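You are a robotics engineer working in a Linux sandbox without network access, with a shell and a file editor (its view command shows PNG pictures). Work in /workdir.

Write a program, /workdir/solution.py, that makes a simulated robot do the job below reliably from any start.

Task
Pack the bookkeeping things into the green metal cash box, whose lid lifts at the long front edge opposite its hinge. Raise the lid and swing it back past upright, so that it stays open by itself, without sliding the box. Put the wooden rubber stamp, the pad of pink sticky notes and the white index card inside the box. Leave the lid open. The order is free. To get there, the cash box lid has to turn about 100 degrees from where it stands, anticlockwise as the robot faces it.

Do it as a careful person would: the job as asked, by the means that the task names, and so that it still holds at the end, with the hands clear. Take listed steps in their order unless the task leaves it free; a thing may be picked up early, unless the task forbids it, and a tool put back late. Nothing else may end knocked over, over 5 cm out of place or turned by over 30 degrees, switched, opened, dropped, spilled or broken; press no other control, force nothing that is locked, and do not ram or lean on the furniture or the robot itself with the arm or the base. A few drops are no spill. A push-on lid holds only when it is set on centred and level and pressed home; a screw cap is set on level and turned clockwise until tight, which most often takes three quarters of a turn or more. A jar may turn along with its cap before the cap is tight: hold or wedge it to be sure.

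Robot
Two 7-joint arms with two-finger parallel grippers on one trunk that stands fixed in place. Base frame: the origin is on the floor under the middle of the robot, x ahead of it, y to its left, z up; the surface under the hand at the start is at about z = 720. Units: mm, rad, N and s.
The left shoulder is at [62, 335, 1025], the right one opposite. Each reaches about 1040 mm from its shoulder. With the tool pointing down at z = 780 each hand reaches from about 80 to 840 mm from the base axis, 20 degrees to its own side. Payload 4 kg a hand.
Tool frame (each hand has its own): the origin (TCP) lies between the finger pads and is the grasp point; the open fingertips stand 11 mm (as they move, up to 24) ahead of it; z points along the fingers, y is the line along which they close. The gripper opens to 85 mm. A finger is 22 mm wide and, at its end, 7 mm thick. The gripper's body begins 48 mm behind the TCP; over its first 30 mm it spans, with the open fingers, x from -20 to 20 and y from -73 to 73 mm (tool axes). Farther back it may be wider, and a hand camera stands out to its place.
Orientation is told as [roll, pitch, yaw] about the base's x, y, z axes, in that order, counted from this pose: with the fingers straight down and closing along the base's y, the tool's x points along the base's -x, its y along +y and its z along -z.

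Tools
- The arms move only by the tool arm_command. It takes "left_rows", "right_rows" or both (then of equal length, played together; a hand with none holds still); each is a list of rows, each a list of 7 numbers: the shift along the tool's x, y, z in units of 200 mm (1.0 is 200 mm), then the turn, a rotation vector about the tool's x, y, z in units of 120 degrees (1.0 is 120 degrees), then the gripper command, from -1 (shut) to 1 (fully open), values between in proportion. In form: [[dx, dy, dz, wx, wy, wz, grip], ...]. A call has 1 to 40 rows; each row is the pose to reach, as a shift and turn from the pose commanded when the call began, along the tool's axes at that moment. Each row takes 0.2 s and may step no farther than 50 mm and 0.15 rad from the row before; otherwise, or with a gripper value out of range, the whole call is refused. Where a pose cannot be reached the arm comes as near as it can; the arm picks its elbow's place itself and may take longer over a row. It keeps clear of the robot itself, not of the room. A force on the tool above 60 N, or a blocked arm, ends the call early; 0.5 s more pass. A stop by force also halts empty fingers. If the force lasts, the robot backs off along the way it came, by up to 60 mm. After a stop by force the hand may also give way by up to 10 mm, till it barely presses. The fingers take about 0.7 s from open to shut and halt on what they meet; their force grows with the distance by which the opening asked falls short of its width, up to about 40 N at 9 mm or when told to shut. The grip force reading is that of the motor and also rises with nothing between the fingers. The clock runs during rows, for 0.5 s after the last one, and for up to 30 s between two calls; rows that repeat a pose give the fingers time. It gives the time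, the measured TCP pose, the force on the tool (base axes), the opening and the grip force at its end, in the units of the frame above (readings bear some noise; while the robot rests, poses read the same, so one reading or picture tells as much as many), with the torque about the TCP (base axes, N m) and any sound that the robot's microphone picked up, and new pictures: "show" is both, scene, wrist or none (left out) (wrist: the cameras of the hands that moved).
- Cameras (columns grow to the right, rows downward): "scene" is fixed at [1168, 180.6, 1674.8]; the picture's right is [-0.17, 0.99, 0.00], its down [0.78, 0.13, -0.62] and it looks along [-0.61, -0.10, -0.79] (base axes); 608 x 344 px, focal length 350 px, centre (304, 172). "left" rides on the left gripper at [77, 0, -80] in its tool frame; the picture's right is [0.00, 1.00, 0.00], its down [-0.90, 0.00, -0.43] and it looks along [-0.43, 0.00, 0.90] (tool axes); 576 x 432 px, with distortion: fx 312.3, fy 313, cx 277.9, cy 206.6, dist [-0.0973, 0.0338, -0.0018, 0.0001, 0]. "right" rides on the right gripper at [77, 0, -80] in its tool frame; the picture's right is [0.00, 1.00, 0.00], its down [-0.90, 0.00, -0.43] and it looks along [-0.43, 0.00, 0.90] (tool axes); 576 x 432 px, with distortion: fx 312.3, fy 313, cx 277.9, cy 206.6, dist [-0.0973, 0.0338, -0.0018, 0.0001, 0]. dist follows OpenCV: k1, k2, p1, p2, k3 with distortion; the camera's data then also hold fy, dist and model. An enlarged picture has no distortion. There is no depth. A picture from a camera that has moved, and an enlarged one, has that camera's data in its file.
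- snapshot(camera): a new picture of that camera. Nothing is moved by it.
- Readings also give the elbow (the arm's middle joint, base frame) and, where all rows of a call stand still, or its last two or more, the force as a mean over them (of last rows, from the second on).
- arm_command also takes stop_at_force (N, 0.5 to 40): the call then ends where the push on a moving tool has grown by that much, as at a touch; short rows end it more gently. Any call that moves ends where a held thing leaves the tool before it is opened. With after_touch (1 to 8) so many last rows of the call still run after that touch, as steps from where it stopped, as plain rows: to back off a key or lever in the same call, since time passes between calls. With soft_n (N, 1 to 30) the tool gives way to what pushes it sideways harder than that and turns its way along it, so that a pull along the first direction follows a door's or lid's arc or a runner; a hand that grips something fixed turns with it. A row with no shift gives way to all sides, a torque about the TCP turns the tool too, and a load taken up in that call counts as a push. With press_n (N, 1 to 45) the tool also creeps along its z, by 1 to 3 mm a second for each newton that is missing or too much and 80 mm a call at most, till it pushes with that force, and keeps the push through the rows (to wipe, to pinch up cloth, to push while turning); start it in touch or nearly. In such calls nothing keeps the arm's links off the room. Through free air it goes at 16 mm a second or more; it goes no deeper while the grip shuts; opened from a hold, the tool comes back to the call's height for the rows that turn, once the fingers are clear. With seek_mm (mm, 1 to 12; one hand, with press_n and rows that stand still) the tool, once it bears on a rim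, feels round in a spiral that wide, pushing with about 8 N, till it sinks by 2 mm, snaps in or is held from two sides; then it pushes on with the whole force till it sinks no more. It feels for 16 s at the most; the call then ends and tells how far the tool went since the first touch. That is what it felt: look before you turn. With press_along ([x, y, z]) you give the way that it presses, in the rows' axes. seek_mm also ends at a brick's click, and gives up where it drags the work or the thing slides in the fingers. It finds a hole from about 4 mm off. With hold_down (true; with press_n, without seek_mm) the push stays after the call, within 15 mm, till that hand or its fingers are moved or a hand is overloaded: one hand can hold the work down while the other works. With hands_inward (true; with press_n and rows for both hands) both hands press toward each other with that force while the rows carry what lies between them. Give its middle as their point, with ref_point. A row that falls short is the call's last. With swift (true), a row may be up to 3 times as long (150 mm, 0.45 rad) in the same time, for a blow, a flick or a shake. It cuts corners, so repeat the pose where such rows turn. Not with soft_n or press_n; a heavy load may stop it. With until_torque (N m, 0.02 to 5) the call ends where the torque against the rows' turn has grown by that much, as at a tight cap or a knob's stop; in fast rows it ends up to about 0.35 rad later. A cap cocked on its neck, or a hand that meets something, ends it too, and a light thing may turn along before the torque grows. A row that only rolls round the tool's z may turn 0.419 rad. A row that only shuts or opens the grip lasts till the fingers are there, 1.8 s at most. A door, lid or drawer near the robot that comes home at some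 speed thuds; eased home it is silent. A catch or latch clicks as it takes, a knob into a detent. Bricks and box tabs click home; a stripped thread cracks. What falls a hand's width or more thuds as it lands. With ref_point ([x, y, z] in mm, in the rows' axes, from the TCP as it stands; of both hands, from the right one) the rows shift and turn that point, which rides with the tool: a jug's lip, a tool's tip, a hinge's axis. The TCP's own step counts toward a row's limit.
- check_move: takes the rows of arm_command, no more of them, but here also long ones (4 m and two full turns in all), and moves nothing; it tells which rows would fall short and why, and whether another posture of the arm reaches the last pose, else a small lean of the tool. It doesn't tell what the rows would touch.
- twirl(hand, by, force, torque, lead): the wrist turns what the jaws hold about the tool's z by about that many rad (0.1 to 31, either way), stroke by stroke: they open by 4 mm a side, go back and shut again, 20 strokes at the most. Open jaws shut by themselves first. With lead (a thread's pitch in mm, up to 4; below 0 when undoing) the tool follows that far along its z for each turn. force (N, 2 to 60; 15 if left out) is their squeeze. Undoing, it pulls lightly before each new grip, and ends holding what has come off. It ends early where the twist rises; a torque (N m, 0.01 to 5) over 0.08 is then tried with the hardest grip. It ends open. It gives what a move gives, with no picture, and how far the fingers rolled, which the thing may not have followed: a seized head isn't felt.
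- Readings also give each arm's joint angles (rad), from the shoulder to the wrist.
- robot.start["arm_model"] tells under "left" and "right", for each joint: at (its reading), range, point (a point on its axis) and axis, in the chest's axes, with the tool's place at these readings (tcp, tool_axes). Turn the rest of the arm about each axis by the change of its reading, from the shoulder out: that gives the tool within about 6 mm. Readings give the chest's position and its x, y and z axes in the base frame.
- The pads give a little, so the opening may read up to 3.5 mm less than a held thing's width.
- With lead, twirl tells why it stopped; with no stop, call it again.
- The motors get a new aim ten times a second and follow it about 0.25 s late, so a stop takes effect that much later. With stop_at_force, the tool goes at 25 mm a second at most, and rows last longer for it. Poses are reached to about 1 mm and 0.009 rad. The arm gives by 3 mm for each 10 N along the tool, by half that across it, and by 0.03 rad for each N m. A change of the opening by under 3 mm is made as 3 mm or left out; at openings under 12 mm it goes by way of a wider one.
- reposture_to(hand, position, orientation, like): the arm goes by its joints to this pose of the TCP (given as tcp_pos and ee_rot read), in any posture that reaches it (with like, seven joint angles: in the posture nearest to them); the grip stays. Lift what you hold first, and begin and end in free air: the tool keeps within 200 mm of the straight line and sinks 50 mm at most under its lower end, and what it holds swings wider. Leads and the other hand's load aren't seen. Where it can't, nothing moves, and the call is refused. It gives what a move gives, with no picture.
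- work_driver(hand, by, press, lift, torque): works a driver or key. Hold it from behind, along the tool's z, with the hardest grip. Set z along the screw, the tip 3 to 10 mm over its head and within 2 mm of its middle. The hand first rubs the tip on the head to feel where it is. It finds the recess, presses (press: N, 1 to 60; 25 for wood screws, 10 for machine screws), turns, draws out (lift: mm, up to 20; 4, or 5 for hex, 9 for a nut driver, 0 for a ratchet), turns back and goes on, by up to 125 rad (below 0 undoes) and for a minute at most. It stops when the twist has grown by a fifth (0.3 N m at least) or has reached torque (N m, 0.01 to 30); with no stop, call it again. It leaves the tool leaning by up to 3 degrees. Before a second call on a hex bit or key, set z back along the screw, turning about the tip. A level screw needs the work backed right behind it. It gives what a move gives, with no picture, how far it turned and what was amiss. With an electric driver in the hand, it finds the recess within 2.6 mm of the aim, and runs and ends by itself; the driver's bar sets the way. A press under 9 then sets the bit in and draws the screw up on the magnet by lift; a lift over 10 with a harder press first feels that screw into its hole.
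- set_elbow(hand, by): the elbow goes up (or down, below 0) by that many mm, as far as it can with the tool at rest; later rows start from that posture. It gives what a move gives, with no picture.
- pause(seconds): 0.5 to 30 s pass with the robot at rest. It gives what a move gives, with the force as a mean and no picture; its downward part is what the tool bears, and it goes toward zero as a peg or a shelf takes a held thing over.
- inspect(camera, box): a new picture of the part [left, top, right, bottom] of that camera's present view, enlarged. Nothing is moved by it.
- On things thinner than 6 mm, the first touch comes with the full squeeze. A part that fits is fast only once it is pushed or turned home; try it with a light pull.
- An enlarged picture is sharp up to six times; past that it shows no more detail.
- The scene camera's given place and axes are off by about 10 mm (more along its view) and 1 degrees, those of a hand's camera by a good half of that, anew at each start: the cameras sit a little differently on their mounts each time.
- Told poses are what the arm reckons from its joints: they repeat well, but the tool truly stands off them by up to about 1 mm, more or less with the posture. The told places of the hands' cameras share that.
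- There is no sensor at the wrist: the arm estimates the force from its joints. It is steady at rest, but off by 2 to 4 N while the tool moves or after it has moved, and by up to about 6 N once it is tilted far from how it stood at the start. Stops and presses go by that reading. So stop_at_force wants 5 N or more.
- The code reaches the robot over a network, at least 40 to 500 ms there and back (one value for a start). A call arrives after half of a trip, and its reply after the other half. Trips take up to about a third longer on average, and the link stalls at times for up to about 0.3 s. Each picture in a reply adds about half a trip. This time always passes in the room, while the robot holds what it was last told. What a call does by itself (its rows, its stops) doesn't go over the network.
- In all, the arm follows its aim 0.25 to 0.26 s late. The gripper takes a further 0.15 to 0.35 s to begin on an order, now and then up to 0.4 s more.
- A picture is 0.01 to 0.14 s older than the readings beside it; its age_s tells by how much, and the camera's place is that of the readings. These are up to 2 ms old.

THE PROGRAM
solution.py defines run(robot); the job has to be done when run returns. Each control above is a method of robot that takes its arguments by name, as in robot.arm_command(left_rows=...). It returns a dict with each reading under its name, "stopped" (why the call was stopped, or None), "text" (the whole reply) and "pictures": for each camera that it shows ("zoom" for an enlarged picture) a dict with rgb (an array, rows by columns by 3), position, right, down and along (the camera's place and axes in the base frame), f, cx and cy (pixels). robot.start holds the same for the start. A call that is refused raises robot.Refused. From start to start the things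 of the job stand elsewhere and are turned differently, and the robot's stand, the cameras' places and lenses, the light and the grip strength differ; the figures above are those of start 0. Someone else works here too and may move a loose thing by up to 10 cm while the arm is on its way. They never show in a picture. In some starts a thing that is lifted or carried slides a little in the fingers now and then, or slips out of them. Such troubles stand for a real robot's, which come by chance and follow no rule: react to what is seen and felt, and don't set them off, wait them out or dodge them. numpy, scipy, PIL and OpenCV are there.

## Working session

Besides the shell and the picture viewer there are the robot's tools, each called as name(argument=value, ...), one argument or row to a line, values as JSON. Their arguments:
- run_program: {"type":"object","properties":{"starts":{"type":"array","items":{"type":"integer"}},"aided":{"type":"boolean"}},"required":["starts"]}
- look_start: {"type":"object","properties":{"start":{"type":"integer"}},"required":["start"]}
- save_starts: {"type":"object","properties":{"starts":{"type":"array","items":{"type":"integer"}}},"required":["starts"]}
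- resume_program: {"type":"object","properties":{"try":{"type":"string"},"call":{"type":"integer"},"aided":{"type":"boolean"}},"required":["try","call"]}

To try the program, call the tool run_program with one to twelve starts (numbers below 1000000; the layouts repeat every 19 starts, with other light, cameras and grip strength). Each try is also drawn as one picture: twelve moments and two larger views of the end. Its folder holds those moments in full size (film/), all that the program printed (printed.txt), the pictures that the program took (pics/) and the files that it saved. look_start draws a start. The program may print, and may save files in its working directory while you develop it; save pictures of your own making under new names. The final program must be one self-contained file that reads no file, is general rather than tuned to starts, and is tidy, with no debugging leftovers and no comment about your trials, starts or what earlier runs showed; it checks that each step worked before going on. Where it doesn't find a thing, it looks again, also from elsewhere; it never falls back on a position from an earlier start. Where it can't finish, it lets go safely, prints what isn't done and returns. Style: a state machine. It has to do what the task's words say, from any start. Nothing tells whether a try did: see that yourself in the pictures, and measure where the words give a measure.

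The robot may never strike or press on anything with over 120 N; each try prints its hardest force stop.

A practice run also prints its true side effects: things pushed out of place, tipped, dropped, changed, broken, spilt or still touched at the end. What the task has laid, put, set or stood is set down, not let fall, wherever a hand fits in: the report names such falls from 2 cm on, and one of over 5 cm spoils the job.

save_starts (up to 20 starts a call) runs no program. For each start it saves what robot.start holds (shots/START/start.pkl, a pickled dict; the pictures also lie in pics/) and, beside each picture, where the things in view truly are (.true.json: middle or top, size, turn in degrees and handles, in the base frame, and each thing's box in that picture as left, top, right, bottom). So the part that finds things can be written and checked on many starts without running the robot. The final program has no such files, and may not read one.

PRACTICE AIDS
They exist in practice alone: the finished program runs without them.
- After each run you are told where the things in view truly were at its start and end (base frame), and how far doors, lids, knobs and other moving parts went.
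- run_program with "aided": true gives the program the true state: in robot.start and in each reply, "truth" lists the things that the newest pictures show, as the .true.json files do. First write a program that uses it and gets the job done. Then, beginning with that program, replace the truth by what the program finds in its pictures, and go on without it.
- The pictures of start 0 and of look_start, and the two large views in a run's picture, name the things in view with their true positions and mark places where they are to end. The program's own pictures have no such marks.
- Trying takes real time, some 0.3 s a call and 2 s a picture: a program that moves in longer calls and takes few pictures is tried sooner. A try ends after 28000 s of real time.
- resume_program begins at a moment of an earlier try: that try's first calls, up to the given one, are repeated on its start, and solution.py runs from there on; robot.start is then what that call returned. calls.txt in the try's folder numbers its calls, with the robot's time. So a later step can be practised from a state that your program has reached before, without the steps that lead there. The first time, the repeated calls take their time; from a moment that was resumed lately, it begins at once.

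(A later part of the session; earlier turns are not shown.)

run_program(
  starts=[9512,9513,9514,9515,9516,9517,9518,9519,9520,9521,9522,9523],
  aided=false,
)

```text
start 9512: the program ran to its end; ended at 318 s after 187 calls; force stops 0; side effects: none; picture: runs/063_start9512/film.png
truly, at the start (base frame, mm): cash box lid middle [483.0, -224.0, 796.0], turned to -0.0 degrees (shut 0.0, open 105.0); rubber stamp middle [575.0, -5.0, 759.0], turned 18.0 degrees; sticky notes middle [453.0, 34.0, 725.0], turned 91.0 degrees; index card middle [718.0, 226.0, 721.0], turned 97.0 degrees; cash box middle [484.0, -223.0, 746.0], turned -45.0 degrees
truly, at the end (base frame, mm): cash box lid middle [576.0, -131.0, 854.0], turned to 105.0 degrees (shut 0.0, open 105.0); rubber stamp middle [407.0, -201.0, 763.0], turned -47.0 degrees; cash box top [484.0, -223.0, 724.0], turned -45.0 degrees; sticky notes middle [484.0, -194.0, 729.0], turned 135.0 degrees; index card middle [504.0, -256.0, 732.0], turned 138.0 degrees; cash box middle [484.0, -223.0, 746.0], turned -45.0 degrees
truly, parts that move: cash box lid turns from 0 (shut) to 105 (open) degrees: -0 at the start, -0 to 105 on the way, 105 at the end
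set_down: stopped in row 15 (left hand): the held thing left the tool; the commanded pose is now the measured one
The lid is open and all three things are in the box.

start 9513: the program ran to its end; ended at 289 s after 177 calls; force stops 0; side effects: none; picture: runs/063_start9513/film.png
truly, at the start (base frame, mm): cash box lid middle [518.0, -189.0, 796.0], turned to -0.0 degrees (shut 0.0, open 105.0); rubber stamp middle [597.0, 167.0, 759.0], turned 125.0 degrees; sticky notes middle [535.0, 82.0, 725.0], turned -60.0 degrees; index card middle [725.0, 401.0, 721.0], turned 47.0 degrees; cash box middle [520.0, -187.0, 746.0], turned -45.0 degrees
truly, at the end (base frame, mm): cash box lid middle [612.0, -95.0, 854.0], turned to 105.0 degrees (shut 0.0, open 105.0); rubber stamp middle [435.0, -173.0, 763.0], turned 136.0 degrees; cash box top [520.0, -187.0, 724.0], turned -45.0 degrees; sticky notes middle [520.0, -159.0, 729.0], turned -135.0 degrees; index card middle [566.0, -237.0, 725.0], turned 45.0 degrees; cash box middle [520.0, -187.0, 746.0], turned -45.0 degrees
truly, parts that move: cash box lid turns from 0 (shut) to 105 (open) degrees: -0 at the start, -0 to 105 on the way, 105 at the end
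The lid is open and all three things are in the box.

start 9514: the program ran to its end; ended at 337 s after 198 calls; force stops 0; side effects: none; picture: runs/063_start9514/film.png
truly, at the start (base frame, mm): cash box lid middle [483.0, -224.0, 796.0], turned to -0.0 degrees (shut 0.0, open 105.0); rubber stamp middle [557.0, 201.0, 759.0], turned -130.0 degrees; sticky notes middle [578.0, -4.0, 725.0], turned -18.0 degrees; index card middle [726.0, 355.0, 721.0], turned -172.0 degrees; cash box middle [484.0, -223.0, 746.0], turned -45.0 degrees
truly, at the end (base frame, mm): cash box lid middle [576.0, -131.0, 854.0], turned to 105.0 degrees (shut 0.0, open 105.0); rubber stamp middle [396.0, -207.0, 763.0], turned -45.0 degrees; cash box top [484.0, -223.0, 724.0], turned -45.0 degrees; sticky notes middle [483.0, -193.0, 729.0], turned -135.0 degrees; index card middle [516.0, -265.0, 729.0], turned -143.0 degrees; cash box middle [484.0, -223.0, 746.0], turned -45.0 degrees
truly, parts that move: cash box lid turns from 0 (shut) to 105 (open) degrees: -0 at the start, -0 to 105 on the way, 105 at the end
The lid is open and all three things are in the box.

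start 9515: the program ran to its end; ended at 316 s after 182 calls; force stops 0; side effects: none; picture: runs/063_start9515/film.png
truly, at the start (base frame, mm): cash box lid middle [553.0, -154.0, 796.0], turned to -0.0 degrees (shut 0.0, open 105.0); rubber stamp middle [457.0, 37.0, 759.0], turned -104.0 degrees; sticky notes middle [565.0, 220.0, 725.0], turned -93.0 degrees; index card middle [776.0, 235.0, 721.0], turned -17.0 degrees
truly, at the end (base frame, mm): cash box lid middle [647.0, -60.0, 854.0], turned to 105.0 degrees (shut 0.0, open 105.0); rubber stamp middle [467.0, -118.0, 769.0], turned -44.0 degrees; cash box top [555.0, -152.0, 724.0], turned -45.0 degrees; sticky notes middle [527.0, -135.0, 729.0], turned 139.0 degrees; index card middle [563.0, -189.0, 732.0], turned -31.0 degrees; cash box middle [555.0, -152.0, 746.0], turned -45.0 degrees
truly, parts that move: cash box lid turns from 0 (shut) to 105 (open) degrees: -0 at the start, -0 to 105 on the way, 105 at the end
The lid is open and all three things are in the box.

start 9516: the program ran to its end; ended at 290 s after 189 calls; force stops 0; side effects: none; picture: runs/063_start9516/film.png
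truly, at the start (base frame, mm): cash box lid middle [483.0, -224.0, 796.0], turned to -0.0 degrees (shut 0.0, open 105.0); rubber stamp middle [535.0, -47.0, 759.0], turned -173.0 degrees; sticky notes middle [577.0, 71.0, 725.0], turned 58.0 degrees; index card middle [728.0, 315.0, 721.0], turned -82.0 degrees; cash box middle [484.0, -223.0, 746.0], turned -45.0 degrees
truly, at the end (base frame, mm): cash box lid middle [576.0, -131.0, 854.0], turned to 105.0 degrees (shut 0.0, open 105.0); rubber stamp middle [399.0, -208.0, 763.0], turned 135.0 degrees; cash box top [484.0, -223.0, 724.0], turned -45.0 degrees; sticky notes middle [483.0, -196.0, 729.0], turned -45.0 degrees; index card middle [511.0, -251.0, 732.0], turned -43.0 degrees; cash box middle [484.0, -223.0, 746.0], turned -45.0 degrees
truly, parts that move: cash box lid turns from 0 (shut) to 105 (open) degrees: -0 at the start, -0 to 105 on the way, 105 at the end
The lid is open and all three things are in the box.

start 9517: the program ran to its end; ended at 425 s after 219 calls; force stops 0; side effects: none; picture: runs/063_start9517/film.png
truly, at the start (base frame, mm): cash box lid middle [589.0, -189.0, 796.0], turned to -0.0 degrees (shut 0.0, open 105.0); rubber stamp middle [687.0, 30.0, 759.0], turned -134.0 degrees; sticky notes middle [527.0, 44.0, 725.0], turned -130.0 degrees; index card middle [750.0, 277.0, 721.0], turned 9.0 degrees
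truly, at the end (base frame, mm): cash box lid middle [682.0, -96.0, 854.0], turned to 105.0 degrees (shut 0.0, open 105.0); rubber stamp middle [507.0, -173.0, 763.0], turned 135.0 degrees; cash box top [590.0, -187.0, 724.0], turned -45.0 degrees; sticky notes middle [578.0, -144.0, 729.0], turned 134.0 degrees; index card middle [631.0, -234.0, 725.0], turned 42.0 degrees; cash box middle [590.0, -187.0, 746.0], turned -45.0 degrees
truly, parts that move: cash box lid turns from 0 (shut) to 105 (open) degrees: -0 at the start, -0 to 105 on the way, 105 at the end
The lid is open and all three things are in the box.

start 9518: the program ran to its end; ended at 323 s after 220 calls; force stops 0; side effects: none; picture: runs/063_start9518/film.png
truly, at the start (base frame, mm): cash box lid middle [518.0, -189.0, 796.0], turned to -0.0 degrees (shut 0.0, open 105.0); rubber stamp middle [607.0, 30.0, 759.0], turned -99.0 degrees; sticky notes middle [448.0, 37.0, 725.0], turned -44.0 degrees; index card middle [745.0, 218.0, 721.0], turned -28.0 degrees; cash box middle [520.0, -187.0, 746.0], turned -45.0 degrees
truly, at the end (base frame, mm): cash box lid middle [612.0, -96.0, 854.0], turned to 105.0 degrees (shut 0.0, open 105.0); rubber stamp middle [434.0, -172.0, 763.0], turned -44.0 degrees; cash box top [520.0, -188.0, 724.0], turned -45.0 degrees; sticky notes middle [519.0, -156.0, 729.0], turned -135.0 degrees; index card middle [544.0, -217.0, 732.0], turned -46.0 degrees; cash box middle [520.0, -188.0, 746.0], turned -45.0 degrees
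truly, parts that move: cash box lid turns from 0 (shut) to 105 (open) degrees: -0 at the start, -0 to 105 on the way, 105 at the end
The lid is open and all three things are in the box.

start 9519: the program ran to its end; ended at 307 s after 205 calls; force stops 0; side effects: none; picture: runs/063_start9519/film.png
truly, at the start (base frame, mm): cash box lid middle [518.0, -189.0, 796.0], turned to -0.0 degrees (shut 0.0, open 105.0); rubber stamp middle [726.0, 149.0, 759.0], turned -41.0 degrees; sticky notes middle [483.0, 151.0, 725.0], turned -131.0 degrees; index card middle [846.0, 315.0, 721.0], turned 91.0 degrees; cash box middle [520.0, -187.0, 746.0], turned -45.0 degrees
truly, at the end (base frame, mm): cash box lid middle [612.0, -95.0, 854.0], turned to 105.0 degrees (shut 0.0, open 105.0); rubber stamp middle [435.0, -173.0, 763.0], turned -50.0 degrees; cash box top [520.0, -187.0, 724.0], turned -45.0 degrees; sticky notes middle [519.0, -160.0, 729.0], turned 45.0 degrees; index card middle [559.0, -224.0, 731.0], turned 56.0 degrees; cash box middle [520.0, -187.0, 746.0], turned -45.0 degrees
truly, parts that move: cash box lid turns from 0 (shut) to 105 (open) degrees: -0 at the start, -0 to 105 on the way, 105 at the end
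set_down: stopped in row 14 (left hand): the held thing left the tool; the commanded pose is now the measured one
The lid is open and all three things are in the box.

start 9520: the program ran to its end; ended at 262 s after 157 calls; force stops 0; side effects: none; picture: runs/063_start9520/film.png
truly, at the start (base frame, mm): cash box lid middle [483.0, -224.0, 796.0], turned to -0.0 degrees (shut 0.0, open 105.0); rubber stamp middle [594.0, -33.0, 759.0], turned -6.0 degrees; sticky notes middle [491.0, 153.0, 725.0], turned 39.0 degrees; index card middle [636.0, 152.0, 721.0], turned -52.0 degrees; cash box middle [484.0, -223.0, 746.0], turned -45.0 degrees
truly, at the end (base frame, mm): cash box lid middle [576.0, -131.0, 854.0], turned to 105.0 degrees (shut 0.0, open 105.0); rubber stamp middle [408.0, -203.0, 763.0], turned -45.0 degrees; cash box top [484.0, -223.0, 724.0], turned -45.0 degrees; sticky notes middle [486.0, -196.0, 729.0], turned -45.0 degrees; index card middle [509.0, -250.0, 733.0], turned -45.0 degrees; cash box middle [484.0, -223.0, 746.0], turned -45.0 degrees
truly, parts that move: cash box lid turns from 0 (shut) to 105 (open) degrees: -0 at the start, -0 to 105 on the way, 105 at the end
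The lid is open and all three things are in the box.

start 9521: the program ran to its end; ended at 319 s after 183 calls; force stops 0; side effects: none; picture: runs/063_start9521/film.png
truly, at the start (base frame, mm): cash box lid middle [518.0, -260.0, 796.0], turned to -0.0 degrees (shut 0.0, open 105.0); rubber stamp middle [572.0, -101.0, 759.0], turned -137.0 degrees; sticky notes middle [572.0, 150.0, 725.0], turned -73.0 degrees; index card middle [712.0, 271.0, 721.0], turned -43.0 degrees; cash box middle [520.0, -258.0, 746.0], turned -45.0 degrees
truly, at the end (base frame, mm): cash box lid middle [612.0, -166.0, 854.0], turned to 105.0 degrees (shut 0.0, open 105.0); rubber stamp middle [432.0, -214.0, 763.0], turned -141.0 degrees; cash box top [520.0, -258.0, 724.0], turned -45.0 degrees; sticky notes middle [505.0, -229.0, 729.0], turned 135.0 degrees; index card middle [546.0, -285.0, 732.0], turned -44.0 degrees; cash box middle [520.0, -258.0, 746.0], turned -45.0 degrees
truly, parts that move: cash box lid turns from 0 (shut) to 105 (open) degrees: -0 at the start, -0 to 105 on the way, 105 at the end
The lid is open and all three things are in the box.

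start 9522: the program ran to its end; ended at 422 s after 262 calls; force stops 0; side effects: none; picture: runs/063_start9522/film.png
truly, at the start (base frame, mm): cash box lid middle [518.0, -189.0, 796.0], turned to -0.0 degrees (shut 0.0, open 105.0); rubber stamp middle [648.0, 11.0, 759.0], turned -39.0 degrees; sticky notes middle [421.0, 64.0, 725.0], turned 20.0 degrees; index card middle [751.0, 205.0, 721.0], turned 115.0 degrees; cash box middle [520.0, -187.0, 746.0], turned -45.0 degrees
truly, at the end (base frame, mm): cash box lid middle [612.0, -95.0, 854.0], turned to 105.0 degrees (shut 0.0, open 105.0); rubber stamp middle [441.0, -167.0, 763.0], turned -45.0 degrees; cash box top [520.0, -187.0, 724.0], turned -45.0 degrees; sticky notes middle [521.0, -160.0, 729.0], turned -46.0 degrees; index card middle [546.0, -214.0, 733.0], turned 133.0 degrees; cash box middle [520.0, -187.0, 746.0], turned -45.0 degrees
truly, parts that move: cash box lid turns from 0 (shut) to 105 (open) degrees: -0 at the start, -0 to 105 on the way, 105 at the end
set_down: stopped in row 10 (left hand): the held thing left the tool; the commanded pose is now the measured one
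set_down: stopped in row 5 (left hand): the held thing left the tool; the commanded pose is now the measured one
set_down: stopped in row 12 (left hand): the held thing left the tool; the commanded pose is now the measured one
The lid is open and all three things are in the box.

start 9523: the program ran to its end; ended at 271 s after 156 calls; force stops 0; side effects: none; picture: runs/063_start9523/film.png
truly, at the start (base frame, mm): cash box lid middle [554.0, -154.0, 796.0], turned to -0.0 degrees (shut 0.0, open 105.0); rubber stamp middle [712.0, 234.0, 759.0], turned -169.0 degrees; sticky notes middle [549.0, 141.0, 725.0], turned 33.0 degrees; index card middle [841.0, 306.0, 721.0], turned -110.0 degrees; cash box middle [555.0, -152.0, 746.0], turned -45.0 degrees
truly, at the end (base frame, mm): cash box lid middle [647.0, -60.0, 854.0], turned to 105.0 degrees (shut 0.0, open 105.0); rubber stamp middle [470.0, -136.0, 763.0], turned 135.0 degrees; cash box top [555.0, -152.0, 724.0], turned -45.0 degrees; sticky notes middle [554.0, -122.0, 729.0], turned -135.0 degrees; index card middle [604.0, -197.0, 725.0], turned -135.0 degrees; cash box middle [555.0, -152.0, 746.0], turned -45.0 degrees
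truly, parts that move: cash box lid turns from 0 (shut) to 105 (open) degrees: -0 at the start, -0 to 105 on the way, 105 at the end
The lid is open and all three things are in the box.
```

```bash
cd /workdir && python3 -c "
import cv2,numpy as np,glob
ims=[]
for s in range(9500,9524):
    d=glob.glob(f'runs/06[23]_start{s}')[0]
    f=sorted(glob.glob(d+'/pics/*_right.png'))[-1]
    im=cv2.imread(f)[20:330,130:470].copy()
    cv2.putText(im,str(s),(5,25),0,0.8,(255,255,255),2); ims.append(im)
im=np.vstack([np.hstack(ims[i:i+6]) for i in (0,6,12,18)])
cv2.imwrite('view/b.png',cv2.resize(im,None,fx=0.95,fy=0.95,interpolation=cv2.INTER_AREA))"
for s in $(seq 9500 9523); do echo -n "$s:$(cat runs/06[23]_start$s/printed.txt | grep -c 'left the tool') "; done; echo; cmp solution.py final.py && echo same
```

```text
9500:0 9501:0 9502:4 9503:0 9504:1 9505:0 9506:0 9507:2 9508:0 9509:2 9510:0 9511:0 9512:1 9513:0 9514:0 9515:0 9516:0 9517:0 9518:0 9519:1 9520:0 9521:0 9522:3 9523:0 
same
```

View /workdir/view/b.png

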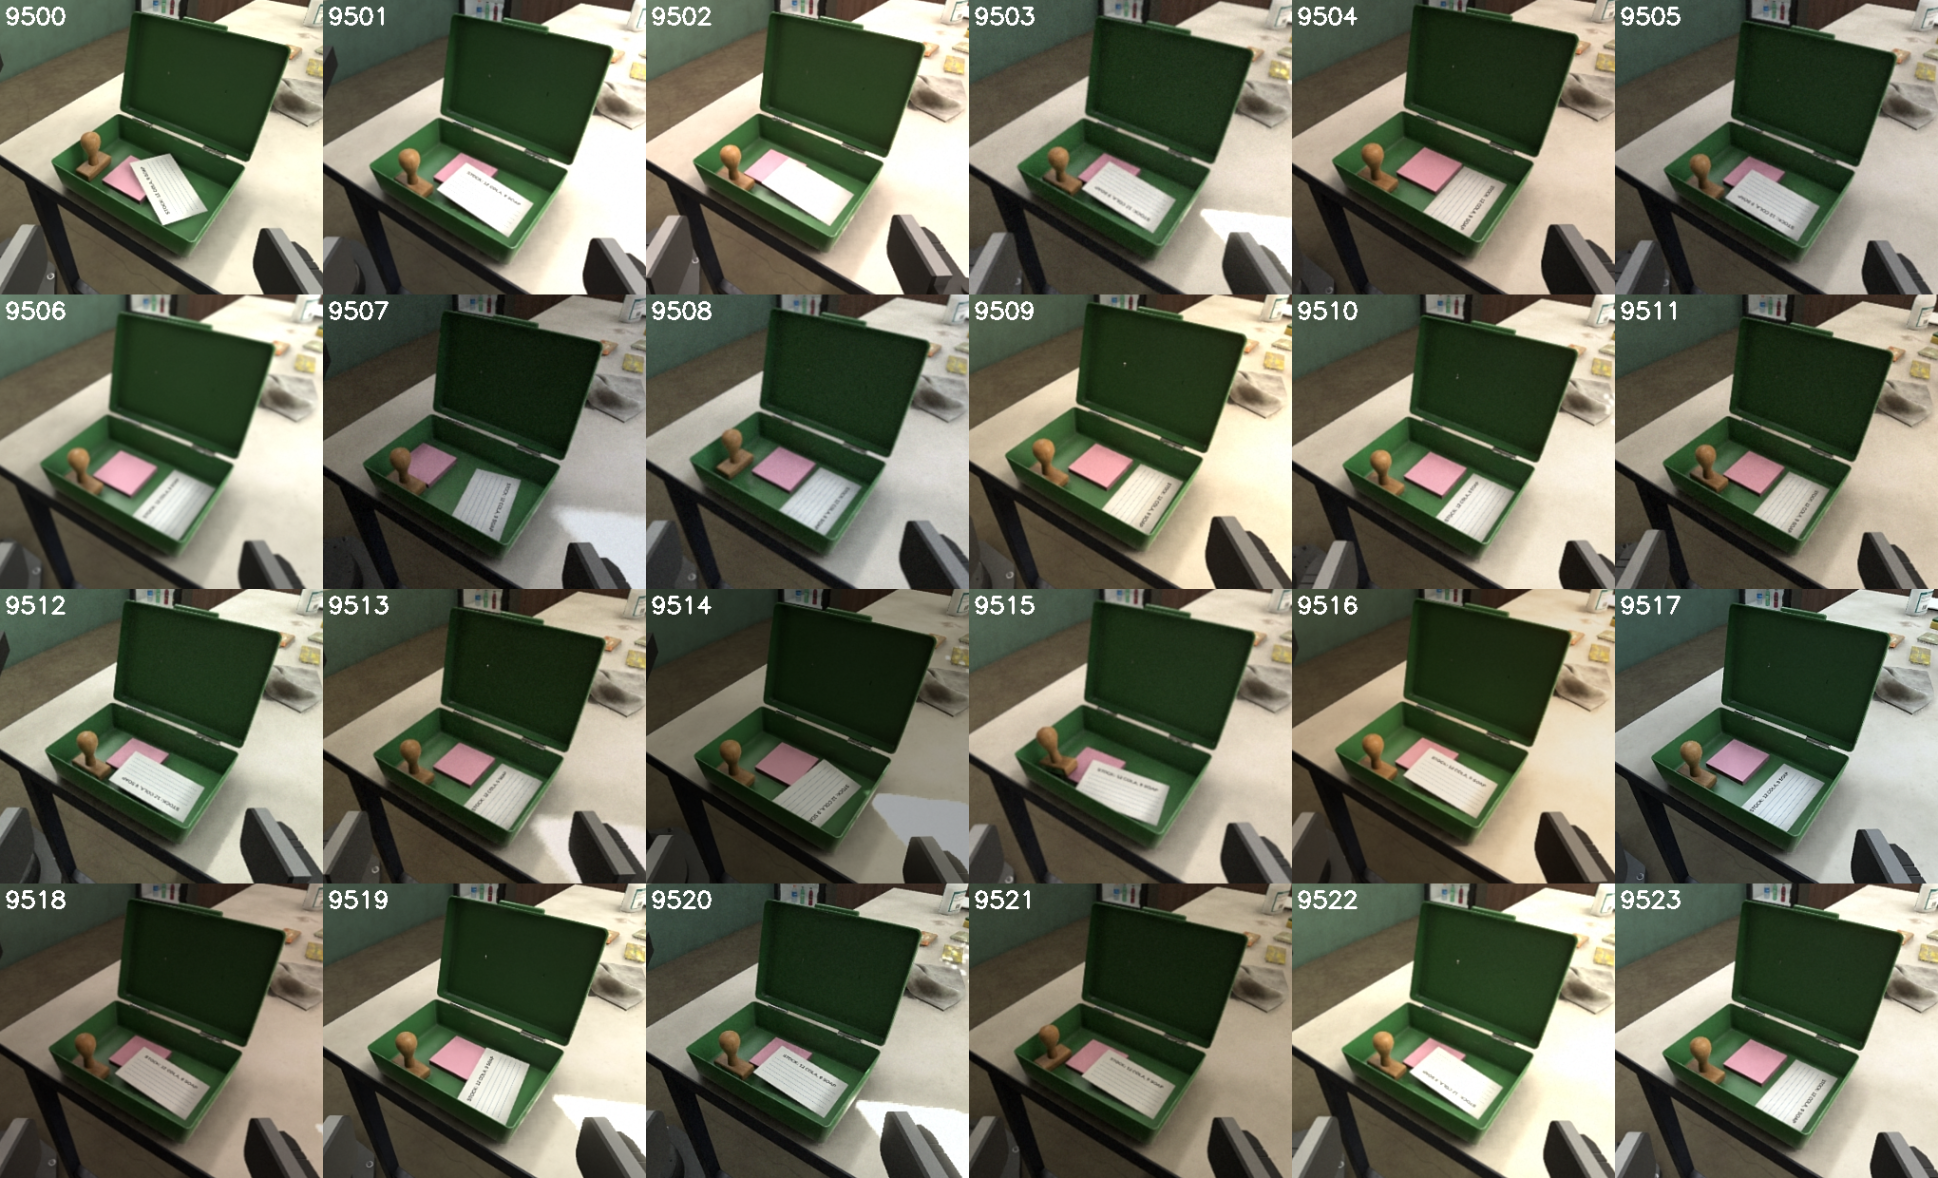

